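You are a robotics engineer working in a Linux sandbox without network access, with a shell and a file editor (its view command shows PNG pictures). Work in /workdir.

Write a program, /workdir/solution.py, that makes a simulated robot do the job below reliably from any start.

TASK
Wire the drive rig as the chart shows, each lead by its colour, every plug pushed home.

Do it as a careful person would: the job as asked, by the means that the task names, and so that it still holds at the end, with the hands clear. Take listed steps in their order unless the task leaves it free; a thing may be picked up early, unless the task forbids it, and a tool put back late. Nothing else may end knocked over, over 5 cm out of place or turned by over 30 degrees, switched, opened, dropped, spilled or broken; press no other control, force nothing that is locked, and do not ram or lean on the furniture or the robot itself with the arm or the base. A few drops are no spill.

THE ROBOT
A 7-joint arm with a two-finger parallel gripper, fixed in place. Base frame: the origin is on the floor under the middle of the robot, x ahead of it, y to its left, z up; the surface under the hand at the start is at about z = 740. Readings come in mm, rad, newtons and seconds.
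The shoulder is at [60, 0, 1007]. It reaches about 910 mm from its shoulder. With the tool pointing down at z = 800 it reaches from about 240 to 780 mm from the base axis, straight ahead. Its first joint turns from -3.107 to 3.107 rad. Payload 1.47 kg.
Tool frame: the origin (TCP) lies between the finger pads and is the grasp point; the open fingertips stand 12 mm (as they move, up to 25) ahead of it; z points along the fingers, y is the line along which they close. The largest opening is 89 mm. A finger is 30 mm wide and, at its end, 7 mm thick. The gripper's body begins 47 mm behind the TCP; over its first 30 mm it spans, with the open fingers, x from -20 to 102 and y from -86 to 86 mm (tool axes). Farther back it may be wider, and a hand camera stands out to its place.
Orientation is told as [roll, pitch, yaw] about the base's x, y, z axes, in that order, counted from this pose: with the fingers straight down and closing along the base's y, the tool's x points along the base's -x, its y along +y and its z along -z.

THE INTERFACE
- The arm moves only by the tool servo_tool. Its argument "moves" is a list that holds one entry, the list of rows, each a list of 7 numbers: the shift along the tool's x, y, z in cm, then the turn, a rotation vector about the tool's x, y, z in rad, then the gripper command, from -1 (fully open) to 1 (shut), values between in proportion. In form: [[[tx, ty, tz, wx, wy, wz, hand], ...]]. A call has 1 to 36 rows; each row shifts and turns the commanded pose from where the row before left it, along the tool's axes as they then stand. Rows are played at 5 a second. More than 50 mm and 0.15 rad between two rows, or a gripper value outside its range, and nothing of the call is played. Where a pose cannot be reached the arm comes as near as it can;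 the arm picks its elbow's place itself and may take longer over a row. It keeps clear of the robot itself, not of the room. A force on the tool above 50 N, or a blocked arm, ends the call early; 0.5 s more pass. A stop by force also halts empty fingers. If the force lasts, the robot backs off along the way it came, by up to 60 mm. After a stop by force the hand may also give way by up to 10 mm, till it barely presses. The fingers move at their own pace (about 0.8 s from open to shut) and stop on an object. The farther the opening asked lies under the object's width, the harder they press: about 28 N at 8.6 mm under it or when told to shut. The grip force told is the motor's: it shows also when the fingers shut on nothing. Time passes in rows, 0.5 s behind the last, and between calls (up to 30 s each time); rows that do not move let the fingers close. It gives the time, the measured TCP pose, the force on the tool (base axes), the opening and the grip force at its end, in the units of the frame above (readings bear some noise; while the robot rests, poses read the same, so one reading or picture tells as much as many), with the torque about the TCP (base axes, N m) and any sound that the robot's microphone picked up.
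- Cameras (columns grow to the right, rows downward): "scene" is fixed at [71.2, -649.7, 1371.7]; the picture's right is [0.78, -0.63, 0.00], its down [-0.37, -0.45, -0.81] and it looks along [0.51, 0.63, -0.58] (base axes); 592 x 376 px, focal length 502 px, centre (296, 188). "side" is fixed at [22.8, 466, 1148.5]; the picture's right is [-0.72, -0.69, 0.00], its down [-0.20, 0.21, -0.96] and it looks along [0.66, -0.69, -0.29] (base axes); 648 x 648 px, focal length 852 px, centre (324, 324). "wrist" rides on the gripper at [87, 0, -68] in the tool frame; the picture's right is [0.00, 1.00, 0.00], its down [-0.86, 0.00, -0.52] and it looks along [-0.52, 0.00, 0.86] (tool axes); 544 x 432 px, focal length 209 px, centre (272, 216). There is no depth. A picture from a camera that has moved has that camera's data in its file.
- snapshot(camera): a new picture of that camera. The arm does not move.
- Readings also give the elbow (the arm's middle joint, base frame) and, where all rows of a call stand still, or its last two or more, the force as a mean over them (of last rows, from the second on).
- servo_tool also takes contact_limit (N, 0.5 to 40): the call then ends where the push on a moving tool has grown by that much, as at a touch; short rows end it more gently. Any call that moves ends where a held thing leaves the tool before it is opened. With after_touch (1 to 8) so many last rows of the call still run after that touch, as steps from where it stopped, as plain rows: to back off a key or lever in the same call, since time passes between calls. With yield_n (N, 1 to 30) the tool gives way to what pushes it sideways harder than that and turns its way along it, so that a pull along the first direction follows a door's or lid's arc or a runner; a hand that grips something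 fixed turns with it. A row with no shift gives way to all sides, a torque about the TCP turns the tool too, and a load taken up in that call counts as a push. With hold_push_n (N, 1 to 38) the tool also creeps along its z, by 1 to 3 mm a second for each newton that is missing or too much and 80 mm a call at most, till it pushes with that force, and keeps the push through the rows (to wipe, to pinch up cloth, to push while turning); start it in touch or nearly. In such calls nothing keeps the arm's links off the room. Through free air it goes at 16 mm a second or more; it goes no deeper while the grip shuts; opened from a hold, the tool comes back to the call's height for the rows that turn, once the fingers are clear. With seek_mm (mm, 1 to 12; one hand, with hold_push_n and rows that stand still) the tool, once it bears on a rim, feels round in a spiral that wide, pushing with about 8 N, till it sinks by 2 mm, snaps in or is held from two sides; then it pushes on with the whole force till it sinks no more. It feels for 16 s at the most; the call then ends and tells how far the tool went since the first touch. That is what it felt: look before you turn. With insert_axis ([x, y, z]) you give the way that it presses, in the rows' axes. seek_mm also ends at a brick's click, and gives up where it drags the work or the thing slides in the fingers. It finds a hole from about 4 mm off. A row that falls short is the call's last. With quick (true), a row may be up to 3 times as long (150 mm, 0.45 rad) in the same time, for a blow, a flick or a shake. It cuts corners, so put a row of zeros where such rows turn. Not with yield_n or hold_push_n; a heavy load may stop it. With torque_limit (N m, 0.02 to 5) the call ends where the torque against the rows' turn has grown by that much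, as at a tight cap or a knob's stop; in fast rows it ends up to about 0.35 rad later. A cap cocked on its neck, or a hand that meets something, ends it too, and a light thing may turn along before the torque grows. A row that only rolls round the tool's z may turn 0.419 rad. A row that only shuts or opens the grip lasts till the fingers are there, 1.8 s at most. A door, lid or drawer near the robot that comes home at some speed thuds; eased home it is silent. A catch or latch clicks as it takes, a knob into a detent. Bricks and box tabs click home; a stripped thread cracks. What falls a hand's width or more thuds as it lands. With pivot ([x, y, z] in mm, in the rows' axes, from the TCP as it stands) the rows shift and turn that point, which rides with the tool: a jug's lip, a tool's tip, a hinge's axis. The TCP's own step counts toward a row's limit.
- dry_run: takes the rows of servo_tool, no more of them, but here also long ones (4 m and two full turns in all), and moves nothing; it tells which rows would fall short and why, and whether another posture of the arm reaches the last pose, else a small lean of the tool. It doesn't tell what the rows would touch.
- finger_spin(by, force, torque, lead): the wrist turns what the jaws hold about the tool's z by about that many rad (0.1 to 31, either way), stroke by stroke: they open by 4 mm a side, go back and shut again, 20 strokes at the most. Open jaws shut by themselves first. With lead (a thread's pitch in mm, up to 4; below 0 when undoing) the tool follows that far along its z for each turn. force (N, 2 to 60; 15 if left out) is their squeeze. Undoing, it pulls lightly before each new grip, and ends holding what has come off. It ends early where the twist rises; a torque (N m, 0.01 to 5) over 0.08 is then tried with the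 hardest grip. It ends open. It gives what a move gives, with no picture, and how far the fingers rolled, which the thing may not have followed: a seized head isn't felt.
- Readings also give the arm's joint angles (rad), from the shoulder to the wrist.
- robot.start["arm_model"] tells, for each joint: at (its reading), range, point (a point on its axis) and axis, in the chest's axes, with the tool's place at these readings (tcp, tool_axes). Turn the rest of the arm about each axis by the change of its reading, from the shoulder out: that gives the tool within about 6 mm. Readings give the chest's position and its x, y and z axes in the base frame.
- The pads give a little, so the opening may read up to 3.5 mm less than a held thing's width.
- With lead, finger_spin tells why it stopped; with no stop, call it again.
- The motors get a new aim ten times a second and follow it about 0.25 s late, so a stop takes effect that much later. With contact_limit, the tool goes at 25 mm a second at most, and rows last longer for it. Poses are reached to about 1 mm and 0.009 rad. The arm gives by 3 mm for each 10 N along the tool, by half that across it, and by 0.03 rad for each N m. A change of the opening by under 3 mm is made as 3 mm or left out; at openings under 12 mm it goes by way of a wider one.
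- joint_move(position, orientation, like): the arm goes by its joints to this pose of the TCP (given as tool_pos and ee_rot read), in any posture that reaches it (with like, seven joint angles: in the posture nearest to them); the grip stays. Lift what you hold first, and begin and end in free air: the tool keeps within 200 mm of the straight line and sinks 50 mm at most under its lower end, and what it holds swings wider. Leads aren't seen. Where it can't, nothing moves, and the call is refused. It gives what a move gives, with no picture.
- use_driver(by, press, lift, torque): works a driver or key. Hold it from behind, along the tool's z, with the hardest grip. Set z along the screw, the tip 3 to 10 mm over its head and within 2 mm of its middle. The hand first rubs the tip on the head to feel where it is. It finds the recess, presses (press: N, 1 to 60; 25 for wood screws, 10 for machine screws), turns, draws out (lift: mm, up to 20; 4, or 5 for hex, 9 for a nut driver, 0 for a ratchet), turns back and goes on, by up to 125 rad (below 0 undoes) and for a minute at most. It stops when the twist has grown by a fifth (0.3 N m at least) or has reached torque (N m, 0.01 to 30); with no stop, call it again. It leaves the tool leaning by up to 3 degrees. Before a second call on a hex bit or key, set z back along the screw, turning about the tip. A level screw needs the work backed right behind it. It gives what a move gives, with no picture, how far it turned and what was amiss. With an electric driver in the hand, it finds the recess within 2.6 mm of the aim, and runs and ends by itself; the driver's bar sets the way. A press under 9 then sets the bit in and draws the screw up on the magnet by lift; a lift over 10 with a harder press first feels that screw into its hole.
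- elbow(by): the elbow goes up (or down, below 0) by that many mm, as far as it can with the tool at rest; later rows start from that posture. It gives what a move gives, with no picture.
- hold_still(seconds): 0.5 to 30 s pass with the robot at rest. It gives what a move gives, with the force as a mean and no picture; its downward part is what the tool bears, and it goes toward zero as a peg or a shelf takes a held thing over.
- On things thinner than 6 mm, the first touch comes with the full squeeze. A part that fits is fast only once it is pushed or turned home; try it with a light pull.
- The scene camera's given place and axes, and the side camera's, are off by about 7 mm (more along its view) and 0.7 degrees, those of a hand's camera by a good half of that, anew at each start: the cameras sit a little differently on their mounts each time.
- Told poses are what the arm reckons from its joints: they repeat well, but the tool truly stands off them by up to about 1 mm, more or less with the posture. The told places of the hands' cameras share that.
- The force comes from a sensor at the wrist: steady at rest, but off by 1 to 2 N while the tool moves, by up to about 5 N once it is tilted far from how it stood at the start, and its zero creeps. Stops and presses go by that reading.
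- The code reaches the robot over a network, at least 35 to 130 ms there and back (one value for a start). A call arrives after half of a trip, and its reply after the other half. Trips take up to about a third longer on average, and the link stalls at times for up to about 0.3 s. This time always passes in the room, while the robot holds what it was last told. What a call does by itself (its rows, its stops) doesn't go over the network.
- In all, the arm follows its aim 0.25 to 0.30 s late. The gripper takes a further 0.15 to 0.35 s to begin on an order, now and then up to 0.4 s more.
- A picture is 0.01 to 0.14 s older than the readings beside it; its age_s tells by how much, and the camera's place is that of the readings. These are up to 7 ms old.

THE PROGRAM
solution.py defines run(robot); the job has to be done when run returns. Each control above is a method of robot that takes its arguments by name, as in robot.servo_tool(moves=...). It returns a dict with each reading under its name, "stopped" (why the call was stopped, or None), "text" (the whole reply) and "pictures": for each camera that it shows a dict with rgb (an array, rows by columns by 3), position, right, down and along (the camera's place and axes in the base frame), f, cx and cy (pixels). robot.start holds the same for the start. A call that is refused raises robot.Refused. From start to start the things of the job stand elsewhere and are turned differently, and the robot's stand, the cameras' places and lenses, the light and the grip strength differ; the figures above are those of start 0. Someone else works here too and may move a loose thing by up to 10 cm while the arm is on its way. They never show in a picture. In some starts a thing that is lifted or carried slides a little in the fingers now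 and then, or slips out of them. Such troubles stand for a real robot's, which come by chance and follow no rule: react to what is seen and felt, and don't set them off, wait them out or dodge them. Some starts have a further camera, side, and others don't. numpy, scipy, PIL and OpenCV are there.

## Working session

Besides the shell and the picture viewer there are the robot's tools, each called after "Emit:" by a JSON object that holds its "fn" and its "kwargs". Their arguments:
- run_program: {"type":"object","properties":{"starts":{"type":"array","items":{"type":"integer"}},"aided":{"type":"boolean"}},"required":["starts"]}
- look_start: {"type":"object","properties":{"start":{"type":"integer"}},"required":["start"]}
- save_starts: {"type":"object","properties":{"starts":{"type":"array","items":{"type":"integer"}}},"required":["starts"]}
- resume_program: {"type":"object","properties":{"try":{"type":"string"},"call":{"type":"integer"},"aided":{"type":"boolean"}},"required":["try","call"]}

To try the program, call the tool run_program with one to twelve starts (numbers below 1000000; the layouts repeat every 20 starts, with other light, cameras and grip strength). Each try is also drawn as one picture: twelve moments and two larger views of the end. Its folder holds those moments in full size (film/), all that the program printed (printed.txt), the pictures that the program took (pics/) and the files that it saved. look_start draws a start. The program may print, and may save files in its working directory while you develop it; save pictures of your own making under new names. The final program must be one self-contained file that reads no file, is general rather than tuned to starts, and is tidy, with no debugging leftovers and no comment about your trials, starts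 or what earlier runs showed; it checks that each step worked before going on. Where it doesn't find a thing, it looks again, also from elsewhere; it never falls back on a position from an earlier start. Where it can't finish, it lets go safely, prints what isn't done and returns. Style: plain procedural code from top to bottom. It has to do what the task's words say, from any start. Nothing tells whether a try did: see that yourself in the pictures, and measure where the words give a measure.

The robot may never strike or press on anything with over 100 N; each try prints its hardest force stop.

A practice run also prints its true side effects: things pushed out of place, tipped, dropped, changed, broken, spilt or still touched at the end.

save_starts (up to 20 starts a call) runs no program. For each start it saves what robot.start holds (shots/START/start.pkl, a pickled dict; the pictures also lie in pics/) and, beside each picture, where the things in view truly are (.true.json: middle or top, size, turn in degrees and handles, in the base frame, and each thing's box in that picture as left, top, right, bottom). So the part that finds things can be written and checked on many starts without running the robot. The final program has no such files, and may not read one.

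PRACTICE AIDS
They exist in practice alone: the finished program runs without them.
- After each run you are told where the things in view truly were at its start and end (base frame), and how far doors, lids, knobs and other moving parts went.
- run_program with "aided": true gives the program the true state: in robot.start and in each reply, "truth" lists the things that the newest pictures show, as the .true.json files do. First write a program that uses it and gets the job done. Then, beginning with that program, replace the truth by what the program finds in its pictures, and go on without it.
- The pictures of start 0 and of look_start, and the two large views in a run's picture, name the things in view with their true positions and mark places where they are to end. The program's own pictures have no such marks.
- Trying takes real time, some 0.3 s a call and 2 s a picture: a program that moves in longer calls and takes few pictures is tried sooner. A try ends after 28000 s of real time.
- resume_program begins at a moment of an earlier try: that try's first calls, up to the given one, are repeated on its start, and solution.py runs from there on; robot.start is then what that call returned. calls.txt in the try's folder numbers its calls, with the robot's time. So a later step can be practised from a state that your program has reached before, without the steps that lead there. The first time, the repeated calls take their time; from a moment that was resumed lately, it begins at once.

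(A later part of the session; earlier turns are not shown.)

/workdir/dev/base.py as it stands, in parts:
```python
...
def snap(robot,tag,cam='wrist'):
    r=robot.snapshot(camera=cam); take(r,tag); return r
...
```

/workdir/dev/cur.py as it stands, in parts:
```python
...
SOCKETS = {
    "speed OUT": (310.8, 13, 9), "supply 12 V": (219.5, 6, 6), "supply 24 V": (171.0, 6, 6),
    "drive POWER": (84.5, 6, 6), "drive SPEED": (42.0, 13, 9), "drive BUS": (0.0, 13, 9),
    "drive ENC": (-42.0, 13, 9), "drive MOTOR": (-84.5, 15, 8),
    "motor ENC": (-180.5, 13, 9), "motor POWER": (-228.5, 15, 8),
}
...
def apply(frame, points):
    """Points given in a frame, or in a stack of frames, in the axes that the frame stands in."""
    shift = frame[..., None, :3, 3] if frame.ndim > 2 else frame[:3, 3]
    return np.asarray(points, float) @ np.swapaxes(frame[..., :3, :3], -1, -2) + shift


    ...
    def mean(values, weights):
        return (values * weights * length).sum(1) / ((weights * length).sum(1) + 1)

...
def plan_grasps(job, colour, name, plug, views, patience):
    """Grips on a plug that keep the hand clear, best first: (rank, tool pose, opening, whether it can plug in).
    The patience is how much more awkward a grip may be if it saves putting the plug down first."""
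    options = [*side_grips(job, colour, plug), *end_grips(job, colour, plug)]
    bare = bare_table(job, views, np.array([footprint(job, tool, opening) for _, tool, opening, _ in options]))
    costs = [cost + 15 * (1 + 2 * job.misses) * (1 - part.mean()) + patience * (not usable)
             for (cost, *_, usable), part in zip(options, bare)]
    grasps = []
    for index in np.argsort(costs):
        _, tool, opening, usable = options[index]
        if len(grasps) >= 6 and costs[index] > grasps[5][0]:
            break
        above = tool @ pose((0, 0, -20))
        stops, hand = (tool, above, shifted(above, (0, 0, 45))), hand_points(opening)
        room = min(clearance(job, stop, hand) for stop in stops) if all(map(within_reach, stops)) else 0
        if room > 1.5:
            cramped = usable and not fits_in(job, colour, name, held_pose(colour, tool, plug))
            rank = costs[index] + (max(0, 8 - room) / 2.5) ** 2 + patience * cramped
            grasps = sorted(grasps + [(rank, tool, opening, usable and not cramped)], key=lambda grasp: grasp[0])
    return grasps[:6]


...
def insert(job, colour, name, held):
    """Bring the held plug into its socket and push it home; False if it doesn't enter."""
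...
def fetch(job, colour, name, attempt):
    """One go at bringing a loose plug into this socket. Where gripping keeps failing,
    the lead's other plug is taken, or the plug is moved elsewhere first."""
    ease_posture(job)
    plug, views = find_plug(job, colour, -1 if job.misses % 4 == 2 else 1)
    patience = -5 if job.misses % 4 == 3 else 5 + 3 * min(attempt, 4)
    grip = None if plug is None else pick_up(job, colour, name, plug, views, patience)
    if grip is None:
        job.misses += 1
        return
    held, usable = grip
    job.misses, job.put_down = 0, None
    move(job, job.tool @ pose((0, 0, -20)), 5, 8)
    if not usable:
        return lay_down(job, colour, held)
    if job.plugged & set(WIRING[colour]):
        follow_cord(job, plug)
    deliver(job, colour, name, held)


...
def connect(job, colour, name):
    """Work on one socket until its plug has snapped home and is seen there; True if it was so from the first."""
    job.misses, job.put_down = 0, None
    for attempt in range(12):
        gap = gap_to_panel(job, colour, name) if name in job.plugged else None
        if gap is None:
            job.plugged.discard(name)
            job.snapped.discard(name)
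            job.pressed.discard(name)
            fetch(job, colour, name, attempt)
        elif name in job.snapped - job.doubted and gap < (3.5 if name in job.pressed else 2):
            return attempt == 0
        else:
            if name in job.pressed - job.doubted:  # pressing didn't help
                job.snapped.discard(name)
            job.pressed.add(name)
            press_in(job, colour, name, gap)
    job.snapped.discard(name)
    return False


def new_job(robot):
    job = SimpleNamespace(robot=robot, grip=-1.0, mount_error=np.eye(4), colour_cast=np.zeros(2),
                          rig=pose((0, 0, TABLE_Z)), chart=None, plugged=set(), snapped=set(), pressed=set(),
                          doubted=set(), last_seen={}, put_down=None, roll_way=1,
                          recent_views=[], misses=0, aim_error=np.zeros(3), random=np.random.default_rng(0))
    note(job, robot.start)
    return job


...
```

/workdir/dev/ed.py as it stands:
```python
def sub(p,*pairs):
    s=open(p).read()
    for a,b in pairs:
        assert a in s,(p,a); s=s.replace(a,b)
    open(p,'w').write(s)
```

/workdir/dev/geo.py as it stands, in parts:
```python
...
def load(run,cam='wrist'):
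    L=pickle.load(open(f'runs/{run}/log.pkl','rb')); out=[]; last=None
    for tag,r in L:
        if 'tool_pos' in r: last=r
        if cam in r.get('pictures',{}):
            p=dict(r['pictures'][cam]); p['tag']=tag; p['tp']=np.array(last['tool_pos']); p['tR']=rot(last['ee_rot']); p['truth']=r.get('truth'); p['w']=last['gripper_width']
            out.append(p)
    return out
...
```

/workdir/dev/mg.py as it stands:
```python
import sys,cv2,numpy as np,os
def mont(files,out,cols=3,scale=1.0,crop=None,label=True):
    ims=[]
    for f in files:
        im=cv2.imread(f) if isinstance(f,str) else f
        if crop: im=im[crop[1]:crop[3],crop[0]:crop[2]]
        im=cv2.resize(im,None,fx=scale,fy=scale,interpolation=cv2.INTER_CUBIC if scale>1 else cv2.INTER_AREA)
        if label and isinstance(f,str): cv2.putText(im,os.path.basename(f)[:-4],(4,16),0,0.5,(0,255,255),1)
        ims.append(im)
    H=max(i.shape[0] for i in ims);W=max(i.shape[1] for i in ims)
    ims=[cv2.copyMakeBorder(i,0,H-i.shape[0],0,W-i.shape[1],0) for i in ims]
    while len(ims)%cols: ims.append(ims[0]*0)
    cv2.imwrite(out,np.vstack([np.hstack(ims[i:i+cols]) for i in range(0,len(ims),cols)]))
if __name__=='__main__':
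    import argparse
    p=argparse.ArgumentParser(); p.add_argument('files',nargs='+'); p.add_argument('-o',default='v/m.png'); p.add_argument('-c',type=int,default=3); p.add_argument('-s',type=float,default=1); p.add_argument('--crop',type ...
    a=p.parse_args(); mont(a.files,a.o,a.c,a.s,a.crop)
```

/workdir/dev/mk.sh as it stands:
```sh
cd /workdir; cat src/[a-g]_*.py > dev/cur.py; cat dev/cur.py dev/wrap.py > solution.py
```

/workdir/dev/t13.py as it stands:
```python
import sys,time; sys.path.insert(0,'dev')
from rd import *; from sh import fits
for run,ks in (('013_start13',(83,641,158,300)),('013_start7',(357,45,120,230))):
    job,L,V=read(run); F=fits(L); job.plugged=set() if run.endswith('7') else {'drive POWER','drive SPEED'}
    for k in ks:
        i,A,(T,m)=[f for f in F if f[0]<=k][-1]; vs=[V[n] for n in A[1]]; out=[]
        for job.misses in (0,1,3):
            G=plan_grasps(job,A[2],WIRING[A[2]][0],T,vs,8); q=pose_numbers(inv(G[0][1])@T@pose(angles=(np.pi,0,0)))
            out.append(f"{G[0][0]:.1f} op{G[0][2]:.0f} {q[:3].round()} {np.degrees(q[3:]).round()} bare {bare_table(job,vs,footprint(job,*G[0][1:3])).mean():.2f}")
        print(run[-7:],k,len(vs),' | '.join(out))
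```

```bash
cd /workdir && cat > dev/t14.py <<'E'
import sys; sys.path.insert(0,'dev')
from rd import *
import collections; D=collections.defaultdict(list)
for run in sorted(glob.glob('runs/01[0-3]_*')):
    try: L,j=pickle.load(open(run+'/log.pkl','rb'))
    except Exception: continue
    if run.startswith('runs/012'): continue
    I=inv(j['rig']); face=round((j['rig'][0,3]-10)/50)*50+10
    for i,(n,a,r) in enumerate(L):
        if n=='snapshot': snap=r
        if n=='#gap_to_panel' and r is not None:
            col,name=a['args'][1:3]; T=[t for t in snap['truth'] if t['name']==col+' plug' and abs(apply(I,t['centre'])[1]-SOCKETS[name][0])<6 and t['centre'][2]>770]
            if T:
                true=face-{'red':13.5}.get(col,12)-T[0]['centre'][0]; D[name].append((r-true,true,run[5:],i,j['rig'][0,3]-face))
for k,v in D.items():
    e=np.array([x[0] for x in v]); print(k,len(e),'mean %.1f sd %.1f'%(e.mean(),e.std()),'| worst',[(round(x[0],1),x[1],x[2],x[3],round(x[4],1)) for x in sorted(v,key=lambda x:-abs(x[0]))[:3]])
print(sorted(x[1] for v in D.values() for x in v)[-40:])
E
python3 dev/t14.py | sed 's/np.float64//g'
```

```text
speed OUT 37 mean 0.6 sd 0.8 | worst [((2.3), 0.0, '013_start7', 99, (-1.0)), ((2.0), -1.0, '013_start14', 456, (-0.3)), ((1.9), 0.0, '013_start12', 103, (-0.2))]
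drive SPEED 35 mean 0.5 sd 0.8 | worst [((1.9), -1.0, '013_start5', 143, (-0.4)), ((1.9), 0.0, '013_start12', 475, (-0.2)), ((1.7), -1.0, '013_start2', 539, (-0.8))]
motor POWER 37 mean -0.7 sd 0.7 | worst [((-2.0), 0.0, '010_start3', 382, (-1.6)), ((-1.9), 0.0, '013_start4', 195, (-0.2)), ((-1.8), 0.0, '010_start3', 156, (-1.6))]
drive MOTOR 38 mean 0.3 sd 0.6 | worst [((1.9), 0.0, '013_start12', 246, (-0.2)), ((1.5), 0.0, '011_start4', 585, (-0.0)), ((1.2), 0.0, '010_start4', 224, (0.0))]
drive ENC 40 mean 0.5 sd 0.7 | worst [((2.2), 0.0, '013_start5', 363, (-0.4)), ((1.8), 0.0, '013_start5', 590, (-0.4)), ((1.3), 2.0, '011_start8', 544, (-0.7))]
motor ENC 33 mean -0.4 sd 0.9 | worst [((-1.9), 0.0, '010_start3', 394, (-1.6)), ((-1.9), 0.0, '013_start5', 594, (-0.4)), ((-1.7), 0.0, '013_start4', 342, (-0.2))]
drive POWER 36 mean 0.4 sd 0.7 | worst [((1.7), -0.5, '013_start14', 407, (-0.3)), ((1.7), -0.5, '013_start14', 480, (-0.3)), ((1.5), 0.5, '011_start7', 684, (-1.2))]
supply 24 V 30 mean 0.2 sd 0.5 | worst [((1.4), -0.5, '011_start7', 731, (-1.2)), ((1.2), 0.5, '013_start5', 602, (-0.4)), ((0.9), 0.5, '013_start5', 570, (-0.4))]
[0.5, 0.5, 0.5, 0.5, 0.5, 0.5, 0.5, 0.5, 0.5, 0.5, 0.5, 0.5, 0.5, 0.5, 0.5, 0.5, 1.0, 1.0, 1.0, 1.0, 1.0, 1.0, 1.0, 1.0, 1.0, 1.5, 1.5, 1.5, 1.5, 2.0, 3.5, 4.0, 4.0, 4.0, 4.5, 5.5, 6.0, 7.0, 7.0, 8.0]
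```

```bash
cd /workdir && cat > /tmp/e7.py <<'E'
import sys; sys.path.insert(0,'dev')
from ed import sub
sub('src/f_grasp.py',('15 * (1 + 2 * job.misses) * (1 - part.mean())','16 * (1 + job.misses) * np.sqrt(max(0, 0.998 - part.mean()))'))
sub('src/g_job.py',
('''    job.misses, job.put_down = 0, None
    for attempt''','''    job.misses, job.put_down, pressed = 0, None, False
    for attempt'''),
('''            job.pressed.discard(name)
''','''            pressed = False
'''),
('(3.5 if name in job.pressed else 2)','(3.5 if pressed else 2.5)'),
('''            if name in job.pressed - job.doubted:  # pressing didn't help
                job.snapped.discard(name)
            job.pressed.add(name)
''','''            if pressed:  # and that didn't help
                job.snapped.discard(name)
            pressed = True
'''),
('snapped=set(), pressed=set(),\n                          doubted=set(),','snapped=set(), doubted=set(),\n                         '))
E
python3 /tmp/e7.py && sh dev/mk.sh && python3 dev/t13.py | cut -c1-200 | head -5; python3 -m pyflakes dev/cur.py 2>/dev/null
```

```text
start13 83 3 1.5 op25 [ 9.  0. 19.] [ 0.  0. -0.] bare 1.00 | 1.5 op25 [ 9.  0. 19.] [ 0.  0. -0.] bare 1.00 | 1.5 op25 [ 9.  0. 19.] [ 0.  0. -0.] bare 1.00
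start13 641 3 14.6 op37 [ 7.  0. 22.] [ -4.   5. 152.] bare 1.00 | 14.9 op37 [ 1.  0. 22.] [ -7.  12. 151.] bare 1.00 | 14.9 op37 [ 1.  0. 22.] [ -7.  12. 151.] bare 1.00
start13 158 3 0.8 op25 [ 5.  0. 19.] [-0.  0. -0.] bare 1.00 | 0.8 op25 [ 5.  0. 19.] [-0.  0. -0.] bare 1.00 | 0.8 op25 [ 5.  0. 19.] [-0.  0. -0.] bare 1.00
start13 300 3 0.8 op30 [ 5.  0. 20.] [-0.  0. -0.] bare 1.00 | 0.8 op30 [ 5.  0. 20.] [-0.  0. -0.] bare 1.00 | 0.8 op30 [ 5.  0. 20.] [-0.  0. -0.] bare 1.00
_start7 357 3 9.8 op52 [15.  6. 18.] [  -0.   -0. -108.] bare 1.00 | 10.0 op51 [13.  6. 18.] [  -0.   -0. -116.] bare 1.00 | 10.0 op51 [13.  6. 18.] [  -0.   -0. -116.] bare 1.00
```

Emit:
{"fn": "run_program", "kwargs": {"starts": [7,8,13,15,16,17,18,19,25,22], "aided": true}}

```text
start 7: the program ran to its end; ended at 1080 s after 468 calls; force stops 0; side effects: none; picture: runs/014_start7/film.png
truly, at the start (base frame, mm): blue rig lead middle [282.0, -95.0, 743.0]; blue plug middle [291.0, -220.0, 747.0], turned -164.0 degrees; blue plug middle [337.0, -207.0, 747.0], turned -164.0 degrees; red rig lead middle [585.0, -37.0, 743.0]; red plug middle [544.0, -154.0, 747.0], turned 172.0 degrees; red plug middle [592.0, -161.0, 747.0], turned 172.0 degrees; green rig lead middle [588.0, -404.0, 743.0]; green plug middle [524.0, -296.0, 747.0], turned 20.0 degrees; green plug middle [569.0, -280.0, 747.0], turned 20.0 degrees; orange rig lead middle [366.0, -461.0, 743.0]; orange plug middle [331.0, -341.0, 747.0], turned 5.0 degrees; orange plug middle [378.0, -336.0, 747.0], turned 5.0 degrees; wiring chart middle [790.0, -109.0, 873.0], turned -101.0 degrees
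truly, at the end (base frame, mm): blue rig lead middle [297.0, -45.0, 762.0]; blue plug middle [398.0, -183.0, 782.0], turned -90.0 degrees; blue plug middle [398.0, 85.0, 782.0], turned -89.0 degrees; red rig lead middle [376.0, -31.0, 770.0]; red plug middle [396.0, -140.0, 782.0], turned -93.0 degrees; red plug middle [396.0, -55.0, 782.0], turned -88.0 degrees; green rig lead middle [335.0, -380.0, 776.0]; green plug middle [398.0, -267.0, 782.0], turned -90.0 degrees; green plug middle [398.0, -406.0, 782.0], turned -90.0 degrees; orange rig lead middle [290.0, -392.0, 761.0]; orange plug middle [398.0, -309.0, 782.0], turned -90.0 degrees; orange plug middle [398.0, -454.0, 782.0], turned -90.0 degrees
All four leads are plugged in.
cpu 265 calls 469 pics 113

start 8: the program ran to its end; ended at 797 s after 344 calls; force stops 0; side effects: none; picture: runs/014_start8/film.png
truly, at the start (base frame, mm): blue rig lead middle [362.0, 32.0, 743.0]; blue plug middle [399.0, -88.0, 747.0], turned -152.0 degrees; blue plug middle [441.0, -66.0, 747.0], turned -152.0 degrees; red rig lead middle [628.0, 197.0, 743.0]; red plug middle [651.0, 83.0, 747.0], turned -168.0 degrees; green rig lead middle [629.0, -152.0, 743.0]; green plug middle [642.0, -27.0, 747.0], turned -16.0 degrees; green plug middle [688.0, -40.0, 747.0], turned -17.0 degrees; orange rig lead middle [466.0, -308.0, 743.0]; orange plug middle [429.0, -197.0, 747.0], turned 20.0 degrees; orange plug middle [474.0, -180.0, 747.0], turned 20.0 degrees
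truly, at the end (base frame, mm): blue rig lead middle [397.0, 100.0, 762.0]; blue plug middle [498.0, -33.0, 782.0], turned -90.0 degrees; blue plug middle [498.0, 234.0, 782.0], turned -89.0 degrees; red rig lead middle [433.0, 111.0, 773.0]; red plug middle [497.0, 96.0, 782.0], turned 91.0 degrees; red plug middle [496.0, 10.0, 782.0], turned -93.0 degrees; green rig lead middle [472.0, -216.0, 767.0]; green plug middle [498.0, -117.0, 782.0], turned -90.0 degrees; green plug middle [498.0, -256.0, 782.0], turned -90.0 degrees; orange rig lead middle [436.0, -272.0, 767.0]; orange plug middle [498.0, -159.0, 782.0], turned -90.0 degrees; orange plug middle [498.0, -304.0, 782.0], turned -91.0 degrees
All four leads are plugged in.
cpu 147 calls 345 pics 86

start 13: the program ran to its end; ended at 726 s after 330 calls; force stops 0; side effects: none; picture: runs/014_start13/film.png
truly, at the start (base frame, mm): blue rig lead middle [331.0, 112.0, 743.0]; blue plug middle [287.0, 11.0, 747.0], turned 146.0 degrees; blue plug middle [327.0, -16.0, 747.0], turned 146.0 degrees; red rig lead middle [469.0, 140.0, 743.0]; red plug middle [472.0, 16.0, 747.0], turned -167.0 degrees; red plug middle [518.0, 27.0, 747.0], turned -167.0 degrees; green rig lead middle [526.0, -344.0, 743.0]; green plug middle [488.0, -221.0, 747.0], turned -5.0 degrees; green plug middle [536.0, -226.0, 747.0], turned -5.0 degrees; orange rig lead middle [283.0, -285.0, 743.0]; orange plug middle [217.0, -178.0, 747.0], turned 20.0 degrees; orange plug middle [262.0, -161.0, 747.0], turned 20.0 degrees; wiring chart middle [713.0, -154.0, 873.0], turned -93.0 degrees
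truly, at the end (base frame, mm): blue rig lead middle [289.0, 63.0, 766.0]; blue plug middle [347.0, -83.0, 782.0], turned -91.0 degrees; blue plug middle [348.0, 185.0, 782.0], turned -90.0 degrees; red rig lead middle [324.0, 69.0, 772.0]; red plug middle [347.0, -41.0, 782.0], turned -91.0 degrees; red plug middle [346.0, 46.0, 783.0], turned -91.0 degrees; green rig lead middle [236.0, -260.0, 759.0]; green plug middle [348.0, -167.0, 782.0], turned -90.0 degrees; green plug middle [348.0, -306.0, 782.0], turned -90.0 degrees; orange rig lead middle [299.0, -319.0, 762.0]; orange plug middle [348.0, -209.0, 782.0], turned -90.0 degrees; orange plug middle [348.0, -354.0, 782.0], turned -90.0 degrees; wiring chart middle [713.0, -154.0, 873.0], turned -93.0 degrees
All four leads are plugged in.
cpu 132 calls 331 pics 78

start 15: the program ran to its end; ended at 1301 s after 559 calls; force stops 0; side effects: rig red lead b is still touched; picture: runs/014_start15/film.png
truly, at the start (base frame, mm): blue rig lead middle [371.0, 135.0, 743.0]; blue plug middle [354.0, 11.0, 747.0], turned -177.0 degrees; blue plug middle [402.0, 14.0, 747.0], turned -177.0 degrees; red rig lead middle [584.0, 142.0, 743.0]; red plug middle [558.0, 21.0, 747.0], turned 179.0 degrees; red plug middle [606.0, 20.0, 747.0], turned 179.0 degrees; green rig lead middle [601.0, -194.0, 743.0]; green plug middle [562.0, -75.0, 747.0], turned 8.0 degrees; green plug middle [609.0, -69.0, 747.0], turned 7.0 degrees; orange rig lead middle [370.0, -226.0, 743.0]; orange plug middle [375.0, -101.0, 747.0], turned -13.0 degrees; orange plug middle [421.0, -112.0, 747.0], turned -13.0 degrees
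truly, at the end (base frame, mm): blue rig lead middle [357.0, 205.0, 754.0]; blue plug middle [332.0, 8.0, 747.0], turned 34.0 degrees; blue plug middle [448.0, 284.0, 782.0], turned -88.0 degrees; red rig lead middle [329.0, 114.0, 757.0]; red plug middle [446.0, 59.0, 782.0], turned -90.0 degrees; red plug middle [443.0, 146.0, 780.0], turned -91.0 degrees; green rig lead middle [331.0, -141.0, 758.0]; green plug middle [448.0, -67.0, 782.0], turned -90.0 degrees; green plug middle [448.0, -206.0, 782.0], turned -91.0 degrees; orange rig lead middle [337.0, -199.0, 775.0]; orange plug middle [448.0, -109.0, 782.0], turned 90.0 degrees; orange plug middle [448.0, -254.0, 782.0], turned -90.0 degrees; wiring chart middle [867.0, 37.0, 873.0], turned -88.0 degrees
ct_limit=32))
              ~~~~~~~~~~~~~~~~~~~~^^^^^^^^^^^^^^^^^^^^^^^^^^^^^^^^^^^^^^^^^^^^^^^^^^^^^^^^^^^^^^
  File "solution.py", line 1153, in g
    if _LOG and _CLOCK() > 1300: raise RuntimeError('time cap')
                                 ^^^^^^^^^^^^^^^^^^^^^^^^^^^^^^
RuntimeError: time cap

cpu 386 calls 560 pics 134

start 16: the program ran to its end; ended at 903 s after 371 calls; force stops 0; side effects: none; picture: runs/014_start16/film.png
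truly, at the start (base frame, mm): blue rig lead middle [334.0, 58.0, 743.0]; blue plug middle [284.0, -50.0, 747.0], turned 155.0 degrees; blue plug middle [328.0, -70.0, 747.0], turned 155.0 degrees; red rig lead middle [534.0, 103.0, 743.0]; red plug middle [518.0, -23.0, 747.0], turned -164.0 degrees; red plug middle [564.0, -10.0, 747.0], turned -164.0 degrees; green rig lead middle [599.0, -279.0, 743.0]; green plug middle [564.0, -159.0, 747.0], turned 5.0 degrees; green plug middle [612.0, -154.0, 747.0], turned 5.0 degrees; orange rig lead middle [264.0, -278.0, 743.0]; orange plug middle [267.0, -153.0, 747.0], turned -12.0 degrees; orange plug middle [313.0, -163.0, 747.0], turned -12.0 degrees
truly, at the end (base frame, mm): blue rig lead middle [345.0, 67.0, 764.0]; blue plug middle [398.0, -83.0, 782.0], turned -90.0 degrees; blue plug middle [398.0, 185.0, 782.0], turned -90.0 degrees; red rig lead middle [376.0, 70.0, 770.0]; red plug middle [396.0, -41.0, 782.0], turned -92.0 degrees; red plug middle [397.0, 46.0, 782.0], turned -90.0 degrees; green rig lead middle [333.0, -282.0, 771.0]; green plug middle [398.0, -167.0, 782.0], turned -89.0 degrees; green plug middle [398.0, -306.0, 782.0], turned -90.0 degrees; orange rig lead middle [293.0, -299.0, 758.0]; orange plug middle [398.0, -209.0, 782.0], turned -90.0 degrees; orange plug middle [397.0, -353.0, 782.0], turned -92.0 degrees
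All four leads are plugged in.
cpu 198 calls 372 pics 92

start 17: the program ran to its end; ended at 654 s after 290 calls; force stops 0; side effects: none; picture: runs/014_start17/film.png
truly, at the start (base frame, mm): blue rig lead middle [343.0, 167.0, 742.0]; blue plug middle [378.0, 47.0, 747.0], turned -153.0 degrees; blue plug middle [420.0, 69.0, 747.0], turned -153.0 degrees; red rig lead middle [634.0, 237.0, 743.0]; red plug middle [640.0, 113.0, 747.0], turned -166.0 degrees; red plug middle [686.0, 125.0, 747.0], turned -166.0 degrees; green rig lead middle [732.0, -146.0, 743.0]; green plug middle [650.0, -52.0, 747.0], turned 30.0 degrees; green plug middle [691.0, -28.0, 747.0], turned 30.0 degrees; orange rig lead middle [415.0, -189.0, 743.0]; orange plug middle [368.0, -73.0, 747.0], turned 11.0 degrees; orange plug middle [416.0, -64.0, 747.0], turned 11.0 degrees
truly, at the end (base frame, mm): blue rig lead middle [397.0, 150.0, 762.0]; blue plug middle [498.0, 17.0, 782.0], turned -89.0 degrees; blue plug middle [498.0, 285.0, 782.0], turned -89.0 degrees; red rig lead middle [463.0, 160.0, 767.0]; red plug middle [496.0, 60.0, 781.0], turned -92.0 degrees; red plug middle [497.0, 146.0, 782.0], turned -89.0 degrees; green rig lead middle [413.0, -182.0, 777.0]; green plug middle [498.0, -67.0, 782.0], turned -90.0 degrees; green plug middle [498.0, -206.0, 782.0], turned -90.0 degrees; orange rig lead middle [439.0, -221.0, 761.0]; orange plug middle [498.0, -109.0, 782.0], turned -90.0 degrees; orange plug middle [498.0, -254.0, 782.0], turned -90.0 degrees
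All four leads are plugged in.
cpu 100 calls 291 pics 67

start 18: the program ran to its end; ended at 598 s after 285 calls; force stops 1, the hardest at 50 N; side effects: none; picture: runs/014_start18/film.png
truly, at the start (base frame, mm): blue rig lead middle [307.0, -39.0, 743.0]; blue plug middle [345.0, -159.0, 747.0], turned -151.0 degrees; blue plug middle [387.0, -136.0, 747.0], turned -151.0 degrees; red rig lead middle [685.0, -40.0, 743.0]; red plug middle [616.0, -133.0, 747.0], turned 141.0 degrees; red plug middle [653.0, -163.0, 747.0], turned 141.0 degrees; green rig lead middle [619.0, -371.0, 743.0]; green plug middle [607.0, -243.0, 747.0], turned -18.0 degrees; green plug middle [653.0, -258.0, 747.0], turned -18.0 degrees; orange rig lead middle [333.0, -412.0, 743.0]; orange plug middle [333.0, -287.0, 747.0], turned -11.0 degrees; orange plug middle [381.0, -297.0, 747.0], turned -11.0 degrees
truly, at the end (base frame, mm): blue rig lead middle [347.0, -49.0, 762.0]; blue plug middle [448.0, -183.0, 782.0], turned -90.0 degrees; blue plug middle [448.0, 85.0, 782.0], turned -89.0 degrees; red rig lead middle [422.0, -32.0, 770.0]; red plug middle [446.0, -141.0, 781.0], turned -91.0 degrees; red plug middle [446.0, -54.0, 783.0], turned -91.0 degrees; green rig lead middle [443.0, -352.0, 771.0]; green plug middle [448.0, -267.0, 782.0], turned -90.0 degrees; green plug middle [448.0, -406.0, 782.0], turned -90.0 degrees; orange rig lead middle [334.0, -390.0, 759.0]; orange plug middle [448.0, -309.0, 782.0], turned -91.0 degrees; orange plug middle [448.0, -454.0, 782.0], turned -91.0 degrees
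All four leads are plugged in.
cpu 95 calls 286 pics 70

start 19: the program ran to its end; ended at 1307 s after 526 calls; force stops 0; side effects: none; picture: runs/014_start19/film.png
truly, at the start (base frame, mm): blue rig lead middle [449.0, -77.0, 743.0]; blue plug middle [403.0, -194.0, 747.0], turned 170.0 degrees; blue plug middle [450.0, -202.0, 747.0], turned 169.0 degrees; red rig lead middle [645.0, -48.0, 743.0]; red plug middle [648.0, -175.0, 747.0], turned -155.0 degrees; red plug middle [691.0, -155.0, 747.0], turned -155.0 degrees; green rig lead middle [672.0, -366.0, 743.0]; green plug middle [628.0, -248.0, 747.0], turned 9.0 degrees; green plug middle [675.0, -240.0, 747.0], turned 9.0 degrees; orange rig lead middle [407.0, -444.0, 743.0]; orange plug middle [414.0, -319.0, 747.0], turned -14.0 degrees; orange plug middle [461.0, -330.0, 747.0], turned -14.0 degrees
truly, at the end (base frame, mm): blue rig lead middle [438.0, 4.0, 758.0]; blue plug middle [370.0, -171.0, 748.0], turned 88.0 degrees; blue plug middle [499.0, 85.0, 782.0], turned -90.0 degrees; red rig lead middle [645.0, -48.0, 743.0]; red plug middle [648.0, -175.0, 747.0], turned -155.0 degrees; red plug middle [691.0, -155.0, 747.0], turned -155.0 degrees; green rig lead middle [529.0, -335.0, 793.0]; green plug middle [497.0, -267.0, 782.0], turned -91.0 degrees; green plug middle [663.0, -243.0, 751.0], turned -6.0 degrees; orange rig lead middle [382.0, -389.0, 759.0]; orange plug middle [498.0, -309.0, 782.0], turned -91.0 degrees; orange plug middle [498.0, -454.0, 782.0], turned -90.0 degrees; wiring chart middle [869.0, -94.0, 873.0], turned -97.0 degrees
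ot.snapshot(camera="wrist")["pictures"]["wrist"])
                          ~~~~~~~~~~~~~~~~~~^^^^^^^^^^^^^^^^
  File "solution.py", line 1153, in g
    if _LOG and _CLOCK() > 1300: raise RuntimeError('time cap')
                                 ^^^^^^^^^^^^^^^^^^^^^^^^^^^^^^
RuntimeError: time cap

cpu 496 calls 527 pics 135

start 25: the program ran to its end; ended at 847 s after 374 calls; force stops 0; side effects: none; picture: runs/014_start25/film.png
truly, at the start (base frame, mm): blue rig lead middle [384.0, 42.0, 743.0]; blue plug middle [422.0, -77.0, 747.0], turned -151.0 degrees; blue plug middle [464.0, -53.0, 747.0], turned -151.0 degrees; red rig lead middle [639.0, 39.0, 743.0]; red plug middle [606.0, -80.0, 747.0], turned 175.0 degrees; red plug middle [654.0, -84.0, 747.0], turned 175.0 degrees; green rig lead middle [647.0, -336.0, 743.0]; green plug middle [618.0, -211.0, 747.0], turned -12.0 degrees; green plug middle [665.0, -221.0, 747.0], turned -12.0 degrees; orange rig lead middle [470.0, -351.0, 743.0]; orange plug middle [434.0, -231.0, 747.0], turned 5.0 degrees; orange plug middle [482.0, -226.0, 747.0], turned 5.0 degrees
truly, at the end (base frame, mm): blue rig lead middle [397.0, 2.0, 762.0]; blue plug middle [498.0, -133.0, 782.0], turned -91.0 degrees; blue plug middle [498.0, 135.0, 782.0], turned -89.0 degrees; red rig lead middle [475.0, 21.0, 771.0]; red plug middle [496.0, -90.0, 782.0], turned -92.0 degrees; red plug middle [497.0, -4.0, 782.0], turned -91.0 degrees; green rig lead middle [388.0, -313.0, 760.0]; green plug middle [499.0, -217.0, 782.0], turned -90.0 degrees; green plug middle [498.0, -356.0, 782.0], turned -90.0 degrees; orange rig lead middle [440.0, -374.0, 765.0]; orange plug middle [498.0, -259.0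, 782.0], turned -90.0 degrees; orange plug middle [498.0, -404.0, 782.0], turned -90.0 degrees
All four leads are plugged in.
cpu 153 calls 375 pics 89

start 22: the program ran to its end; ended at 1029 s after 395 calls; force stops 0; side effects: none; picture: runs/014_start22/film.png
truly, at the start (base frame, mm): blue rig lead middle [315.0, 202.0, 743.0]; blue plug middle [282.0, 81.0, 747.0], turned 176.0 degrees; blue plug middle [330.0, 78.0, 747.0], turned 176.0 degrees; red rig lead middle [514.0, 158.0, 743.0]; red plug middle [460.0, 47.0, 747.0], turned 165.0 degrees; red plug middle [507.0, 34.0, 747.0], turned 165.0 degrees; green rig lead middle [557.0, -226.0, 743.0]; green plug middle [470.0, -136.0, 747.0], turned 33.0 degrees; green plug middle [510.0, -110.0, 747.0], turned 33.0 degrees; orange rig lead middle [247.0, -162.0, 743.0]; orange plug middle [242.0, -37.0, 747.0], turned -9.0 degrees; orange plug middle [290.0, -45.0, 747.0], turned -9.0 degrees; wiring chart middle [711.0, -103.0, 873.0], turned -88.0 degrees
truly, at the end (base frame, mm): blue rig lead middle [291.0, 167.0, 765.0]; blue plug middle [348.0, 17.0, 782.0], turned -90.0 degrees; blue plug middle [349.0, 285.0, 782.0], turned -90.0 degrees; red rig lead middle [258.0, 159.0, 771.0]; red plug middle [347.0, 59.0, 782.0], turned -89.0 degrees; red plug middle [346.0, 145.0, 782.0], turned -88.0 degrees; green rig lead middle [239.0, -155.0, 774.0]; green plug middle [348.0, -206.0, 782.0], turned 90.0 degrees; green plug middle [348.0, -67.0, 782.0], turned -90.0 degrees; orange rig lead middle [270.0, -211.0, 763.0]; orange plug middle [348.0, -109.0, 782.0], turned -89.0 degrees; orange plug middle [348.0, -254.0, 782.0], turned -90.0 degrees; wiring chart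 middle [711.0, -103.0, 873.0], turned -88.0 degrees
All four leads are plugged in.
cpu 286 calls 396 pics 99
```

```bash
cd /workdir && python3 dev/br.py 014_start15 014_start19
```

```text
== 014_start15 rig [459. -26.]
[36] t68 blue (1 fits) at [-58  42   9] rpy [  1   3 -86] m1.6 g5/26 g6/52 pick w40.7 laid[-80  43  68]
[68] t114 blue (1 fits) at [-76  51   9] rpy [ -1   3 -87] m1.6 g0/25 g1/25 pick w15.1 held1.2 <snap> speed OUT:in gap0.6
[118] t180 blue (2 fits) at [-123   38    8] rpy [ 90   3 -75] m1.7 g5/24 g6/24 pick w14.0 laid[-123   47   60]
[148] t225 blue (1 fits) at [-123   39    8] rpy [ 90   3 -75] m1.7 g8/24 g8/24 pick w14.0 laid[-123   39   60]
[178] t267 blue (1 fits) at [-122   38    9] rpy [-86   7 -74] m1.6 g12/24 g12/24 pick w14.0 laid[-127   42   60]
[208] t314 blue (1 fits) at [-123   38    9] rpy [ 93   6 -75] m1.6 g15/24 g15/24 pick w14.0 laid[-127   42   60]
[238] t360 blue (1 fits) at [-123   38    9] rpy [-87   6 -75] m1.6 g18/24 g18/24 pick w14.0 laid[-128   40   60]
[268] t406 blue (1 fits) at [-124   38    9] rpy [ 94   6 -75] m1.6 g18/24 g18/24 pick w14.0 laid[-130   41   60]
[298] t455 blue (1 fits) at [-124   35    8] rpy [ 90   4 -77] m1.7 g18/24 g18/24 pick w14.4 laid[-126   40   59]
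[328] t499 blue (1 fits) at [-124   36    9] rpy [ 94   6 -76] m1.6 g18/24 g18/24 pick w14.0 laid[-129   39   60]
[358] t546 blue (1 fits) at [-125   36    9] rpy [ 94   6 -77] m1.6 g18/24 g18/24 pick w14.0 laid[-132   39   61]
[388] t592 blue (1 fits) at [-126   35    9] rpy [ 95   6 -77] m1.6 g18/24 g18/24 pick w14.0 laid[-132   38   60]
[418] t639 blue (1 fits) at [-126   34    8] rpy [ 90   4 -78] m1.7 g18/24 g18/24 pick w14.0 laid[-128   38   59]
[448] t688 blue (1 fits) at [-126   34    9] rpy [ 95   7 -78] m1.7 g18/24 g18/24 pick w14.0 laid[-133   38   61]
[479] t733 orange (1 fits) at [-38 -88   7] rpy [-1  2 77] m1.6 g8/52 g8/51 pick w39.6 laid[-109  -22   58]
[511] t781 orange (1 fits) at [-83 -29   9] rpy [ 1  9 96] m1.7 g1/30 g0/30 pick w20.2 held1.5 <snap> motor POWER:in gap-0.4
[556] t837 orange (1 fits) at [-118  -70    7] rpy [-2  1 84] m1.7 g1/30 g1/30 pick w20.2 held1.5 seek <snap> drive MOTOR:in gap-0.3
[602] t895 green (1 fits) at [103 -52   7] rpy [-1  1 98] m1.6 g8/51 g8/52 pick w40.7 laid[185  -1  64]
[634] t944 green (1 fits) at [162  -7   9] rpy [ 0 13 81] m1.7 g4/25 g2/25 pick w15.1 held1.1 seek drive ENC:in gap5.5 <snap> PRESS gap-0.5
[698] t1036 green (1 fits) at [136 -32  12] rpy [-17  19  55] m1.6 g2/26 g3/26 pick w15.1 held1.2 <snap> motor ENC:in gap-0.4 JM
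[747] t1105 red (1 fits) at [99 47  7] rpy [  0   0 -92] m1.6 g7/47 g7/47 pick w36.0 laid[181  -1  58]
[779] t1151 red (1 fits) at [161   0   9] rpy [ -2   9 -72] m1.5 g1/25 g0/25 pick w15.1 held1.4 seek drive POWER:in gap3.0 <snap> PRESS gap-0.1
[844] t1243 red (1 fits) at [141  37  11] rpy [-87  16 -58] m1.4 g0/24 g1/25 pick w15.1 held1.3 seek
end 1301.4
== 014_start19 rig [ 509. -226.]
[33] t52 blue (1 fits) at [-59  24   8] rpy [  -1    1 -101] m1.6 g6/26 g6/26 pick w15.5 held1.1 speed OUT:in gap3.4 <snap> PRESS gap0.8 JM
[95] t141 blue (1 fits) at [-120   45    7] rpy [ 90   1 -96] m1.6 g6/24 g6/24 pick w14.0 laid[-120   49   59]
[125] t188 blue (1 fits) at [-122   45    8] rpy [ 90  -1 -95] m1.6 g9/24 g9/24 pick w14.0 laid[-120   51   59]
[155] t240 blue (1 fits) at [-123   47    8] rpy [ 89   3 -95] m1.6 g12/24 g12/24 pick w14.0 laid[-123   56   59]
[185] t297 blue (1 fits) at [-124   49    8] rpy [ 90  -1 -93] m1.6 g14/24 g14/24 pick w14.0 laid[-125   51   60]
[215] t351 blue (1 fits) at [-125   49    8] rpy [ 90   2 -94] m1.6 g18/24 g18/24 pick w14.0 laid[-125   52   60]
[245] t404 blue (1 fits) at [-127   50    7] rpy [ 90   1 -94] m1.6 g18/24 g18/24 pick w14.0 laid[-128   53   60]
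[275] t458 blue (1 fits) at [-129   50    8] rpy [ 89   1 -94] m1.6 g17/24 g17/24 pick w14.0 laid[-127   54   60]
[305] t510 blue (1 fits) at [-130   51    8] rpy [ 93  -1 -95] m1.6 g18/24 g18/24 pick w14.0 laid[-129   56   59]
[335] t564 blue (1 fits) at [-132   52    8] rpy [ 89   3 -95] m1.6 g17/24 g18/24 pick w14.0 laid[-131   60   60]
[365] t617 blue (1 fits) at [-134   53    8] rpy [ 91  -1 -93] m1.6 g18/24 g18/24 pick w14.0 laid[-133   59   59]
[395] t668 blue (1 fits) at [-136   54    7] rpy [ 90  -1 -94] m1.6 g18/24 g18/24 pick w14.0 laid[-135   60   59]
[425] t720 blue (1 fits) at [-137   56    8] rpy [ 89   3 -95] m1.6 g18/24 g18/24 pick w14.0 laid[-137   62   59]
[456] t772 orange (1 fits) at [ -49 -106    7] rpy [ 0  2 76] m1.8 g5/31 g5/31 pick w21.2 held1.6 <snap> motor POWER:in gap-0.8 JM
[503] t832 orange (1 fits) at [-96 -96   7] rpy [ 0 -1 79] m1.8 g0/30 g0/30 pick w20.0 held1.6 seek <snap> drive MOTOR:in gap0.1
[549] t892 green (1 fits) at [119 -24   8] rpy [ -2  -1 100] m1.6 g6/52 g6/52 pick w40.8 laid[148 -44  69]
[581] t939 green (1 fits) at [131 -31   7] rpy [ 2 -1 64] m1.5 g3/26 g3/26 pick w15.5 held1.3 laid[-92  21  61]
[618] t1001 green (1 fits) at [-99  20  10] rpy [-23   3  61] m1.6 g2/26 g2/26 pick w15.2 held1.3 seek <snap> drive ENC:in gap1.4
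[669] t1066 green (1 fits) at [141  -6  11] rpy [-76   7  56] m1.6 g6/24 g6/24 pick w14.0 laid[150 -22  62]
[699] t1113 green (1 fits) at [143  -9  11] rpy [-72   9  54] m1.6 g9/25 g9/24 pick w14.0 laid[152 -25  62]
[729] t1162 green (1 fits) at [146 -12  12] rpy [-75  11  51] m1.6 g12/25 g13/25 pick w14.0 laid[154 -26  62]
[759] t1209 green (1 fits) at [148 -14  12] rpy [-74  11  49] m1.6 g15/25 g15/25 pick w14.0 laid[158 -23  63]
[789] t1253 green (1 fits) at [152 -15  11] rpy [-72  10  46] m1.6 g19/25 g19/25 pick w14.0 laid[154 -35  62]
[819] t1296 green (1 fits) at [152 -19  12] rpy [105  10  46] m1.6 g18/25
end 1306.8
```

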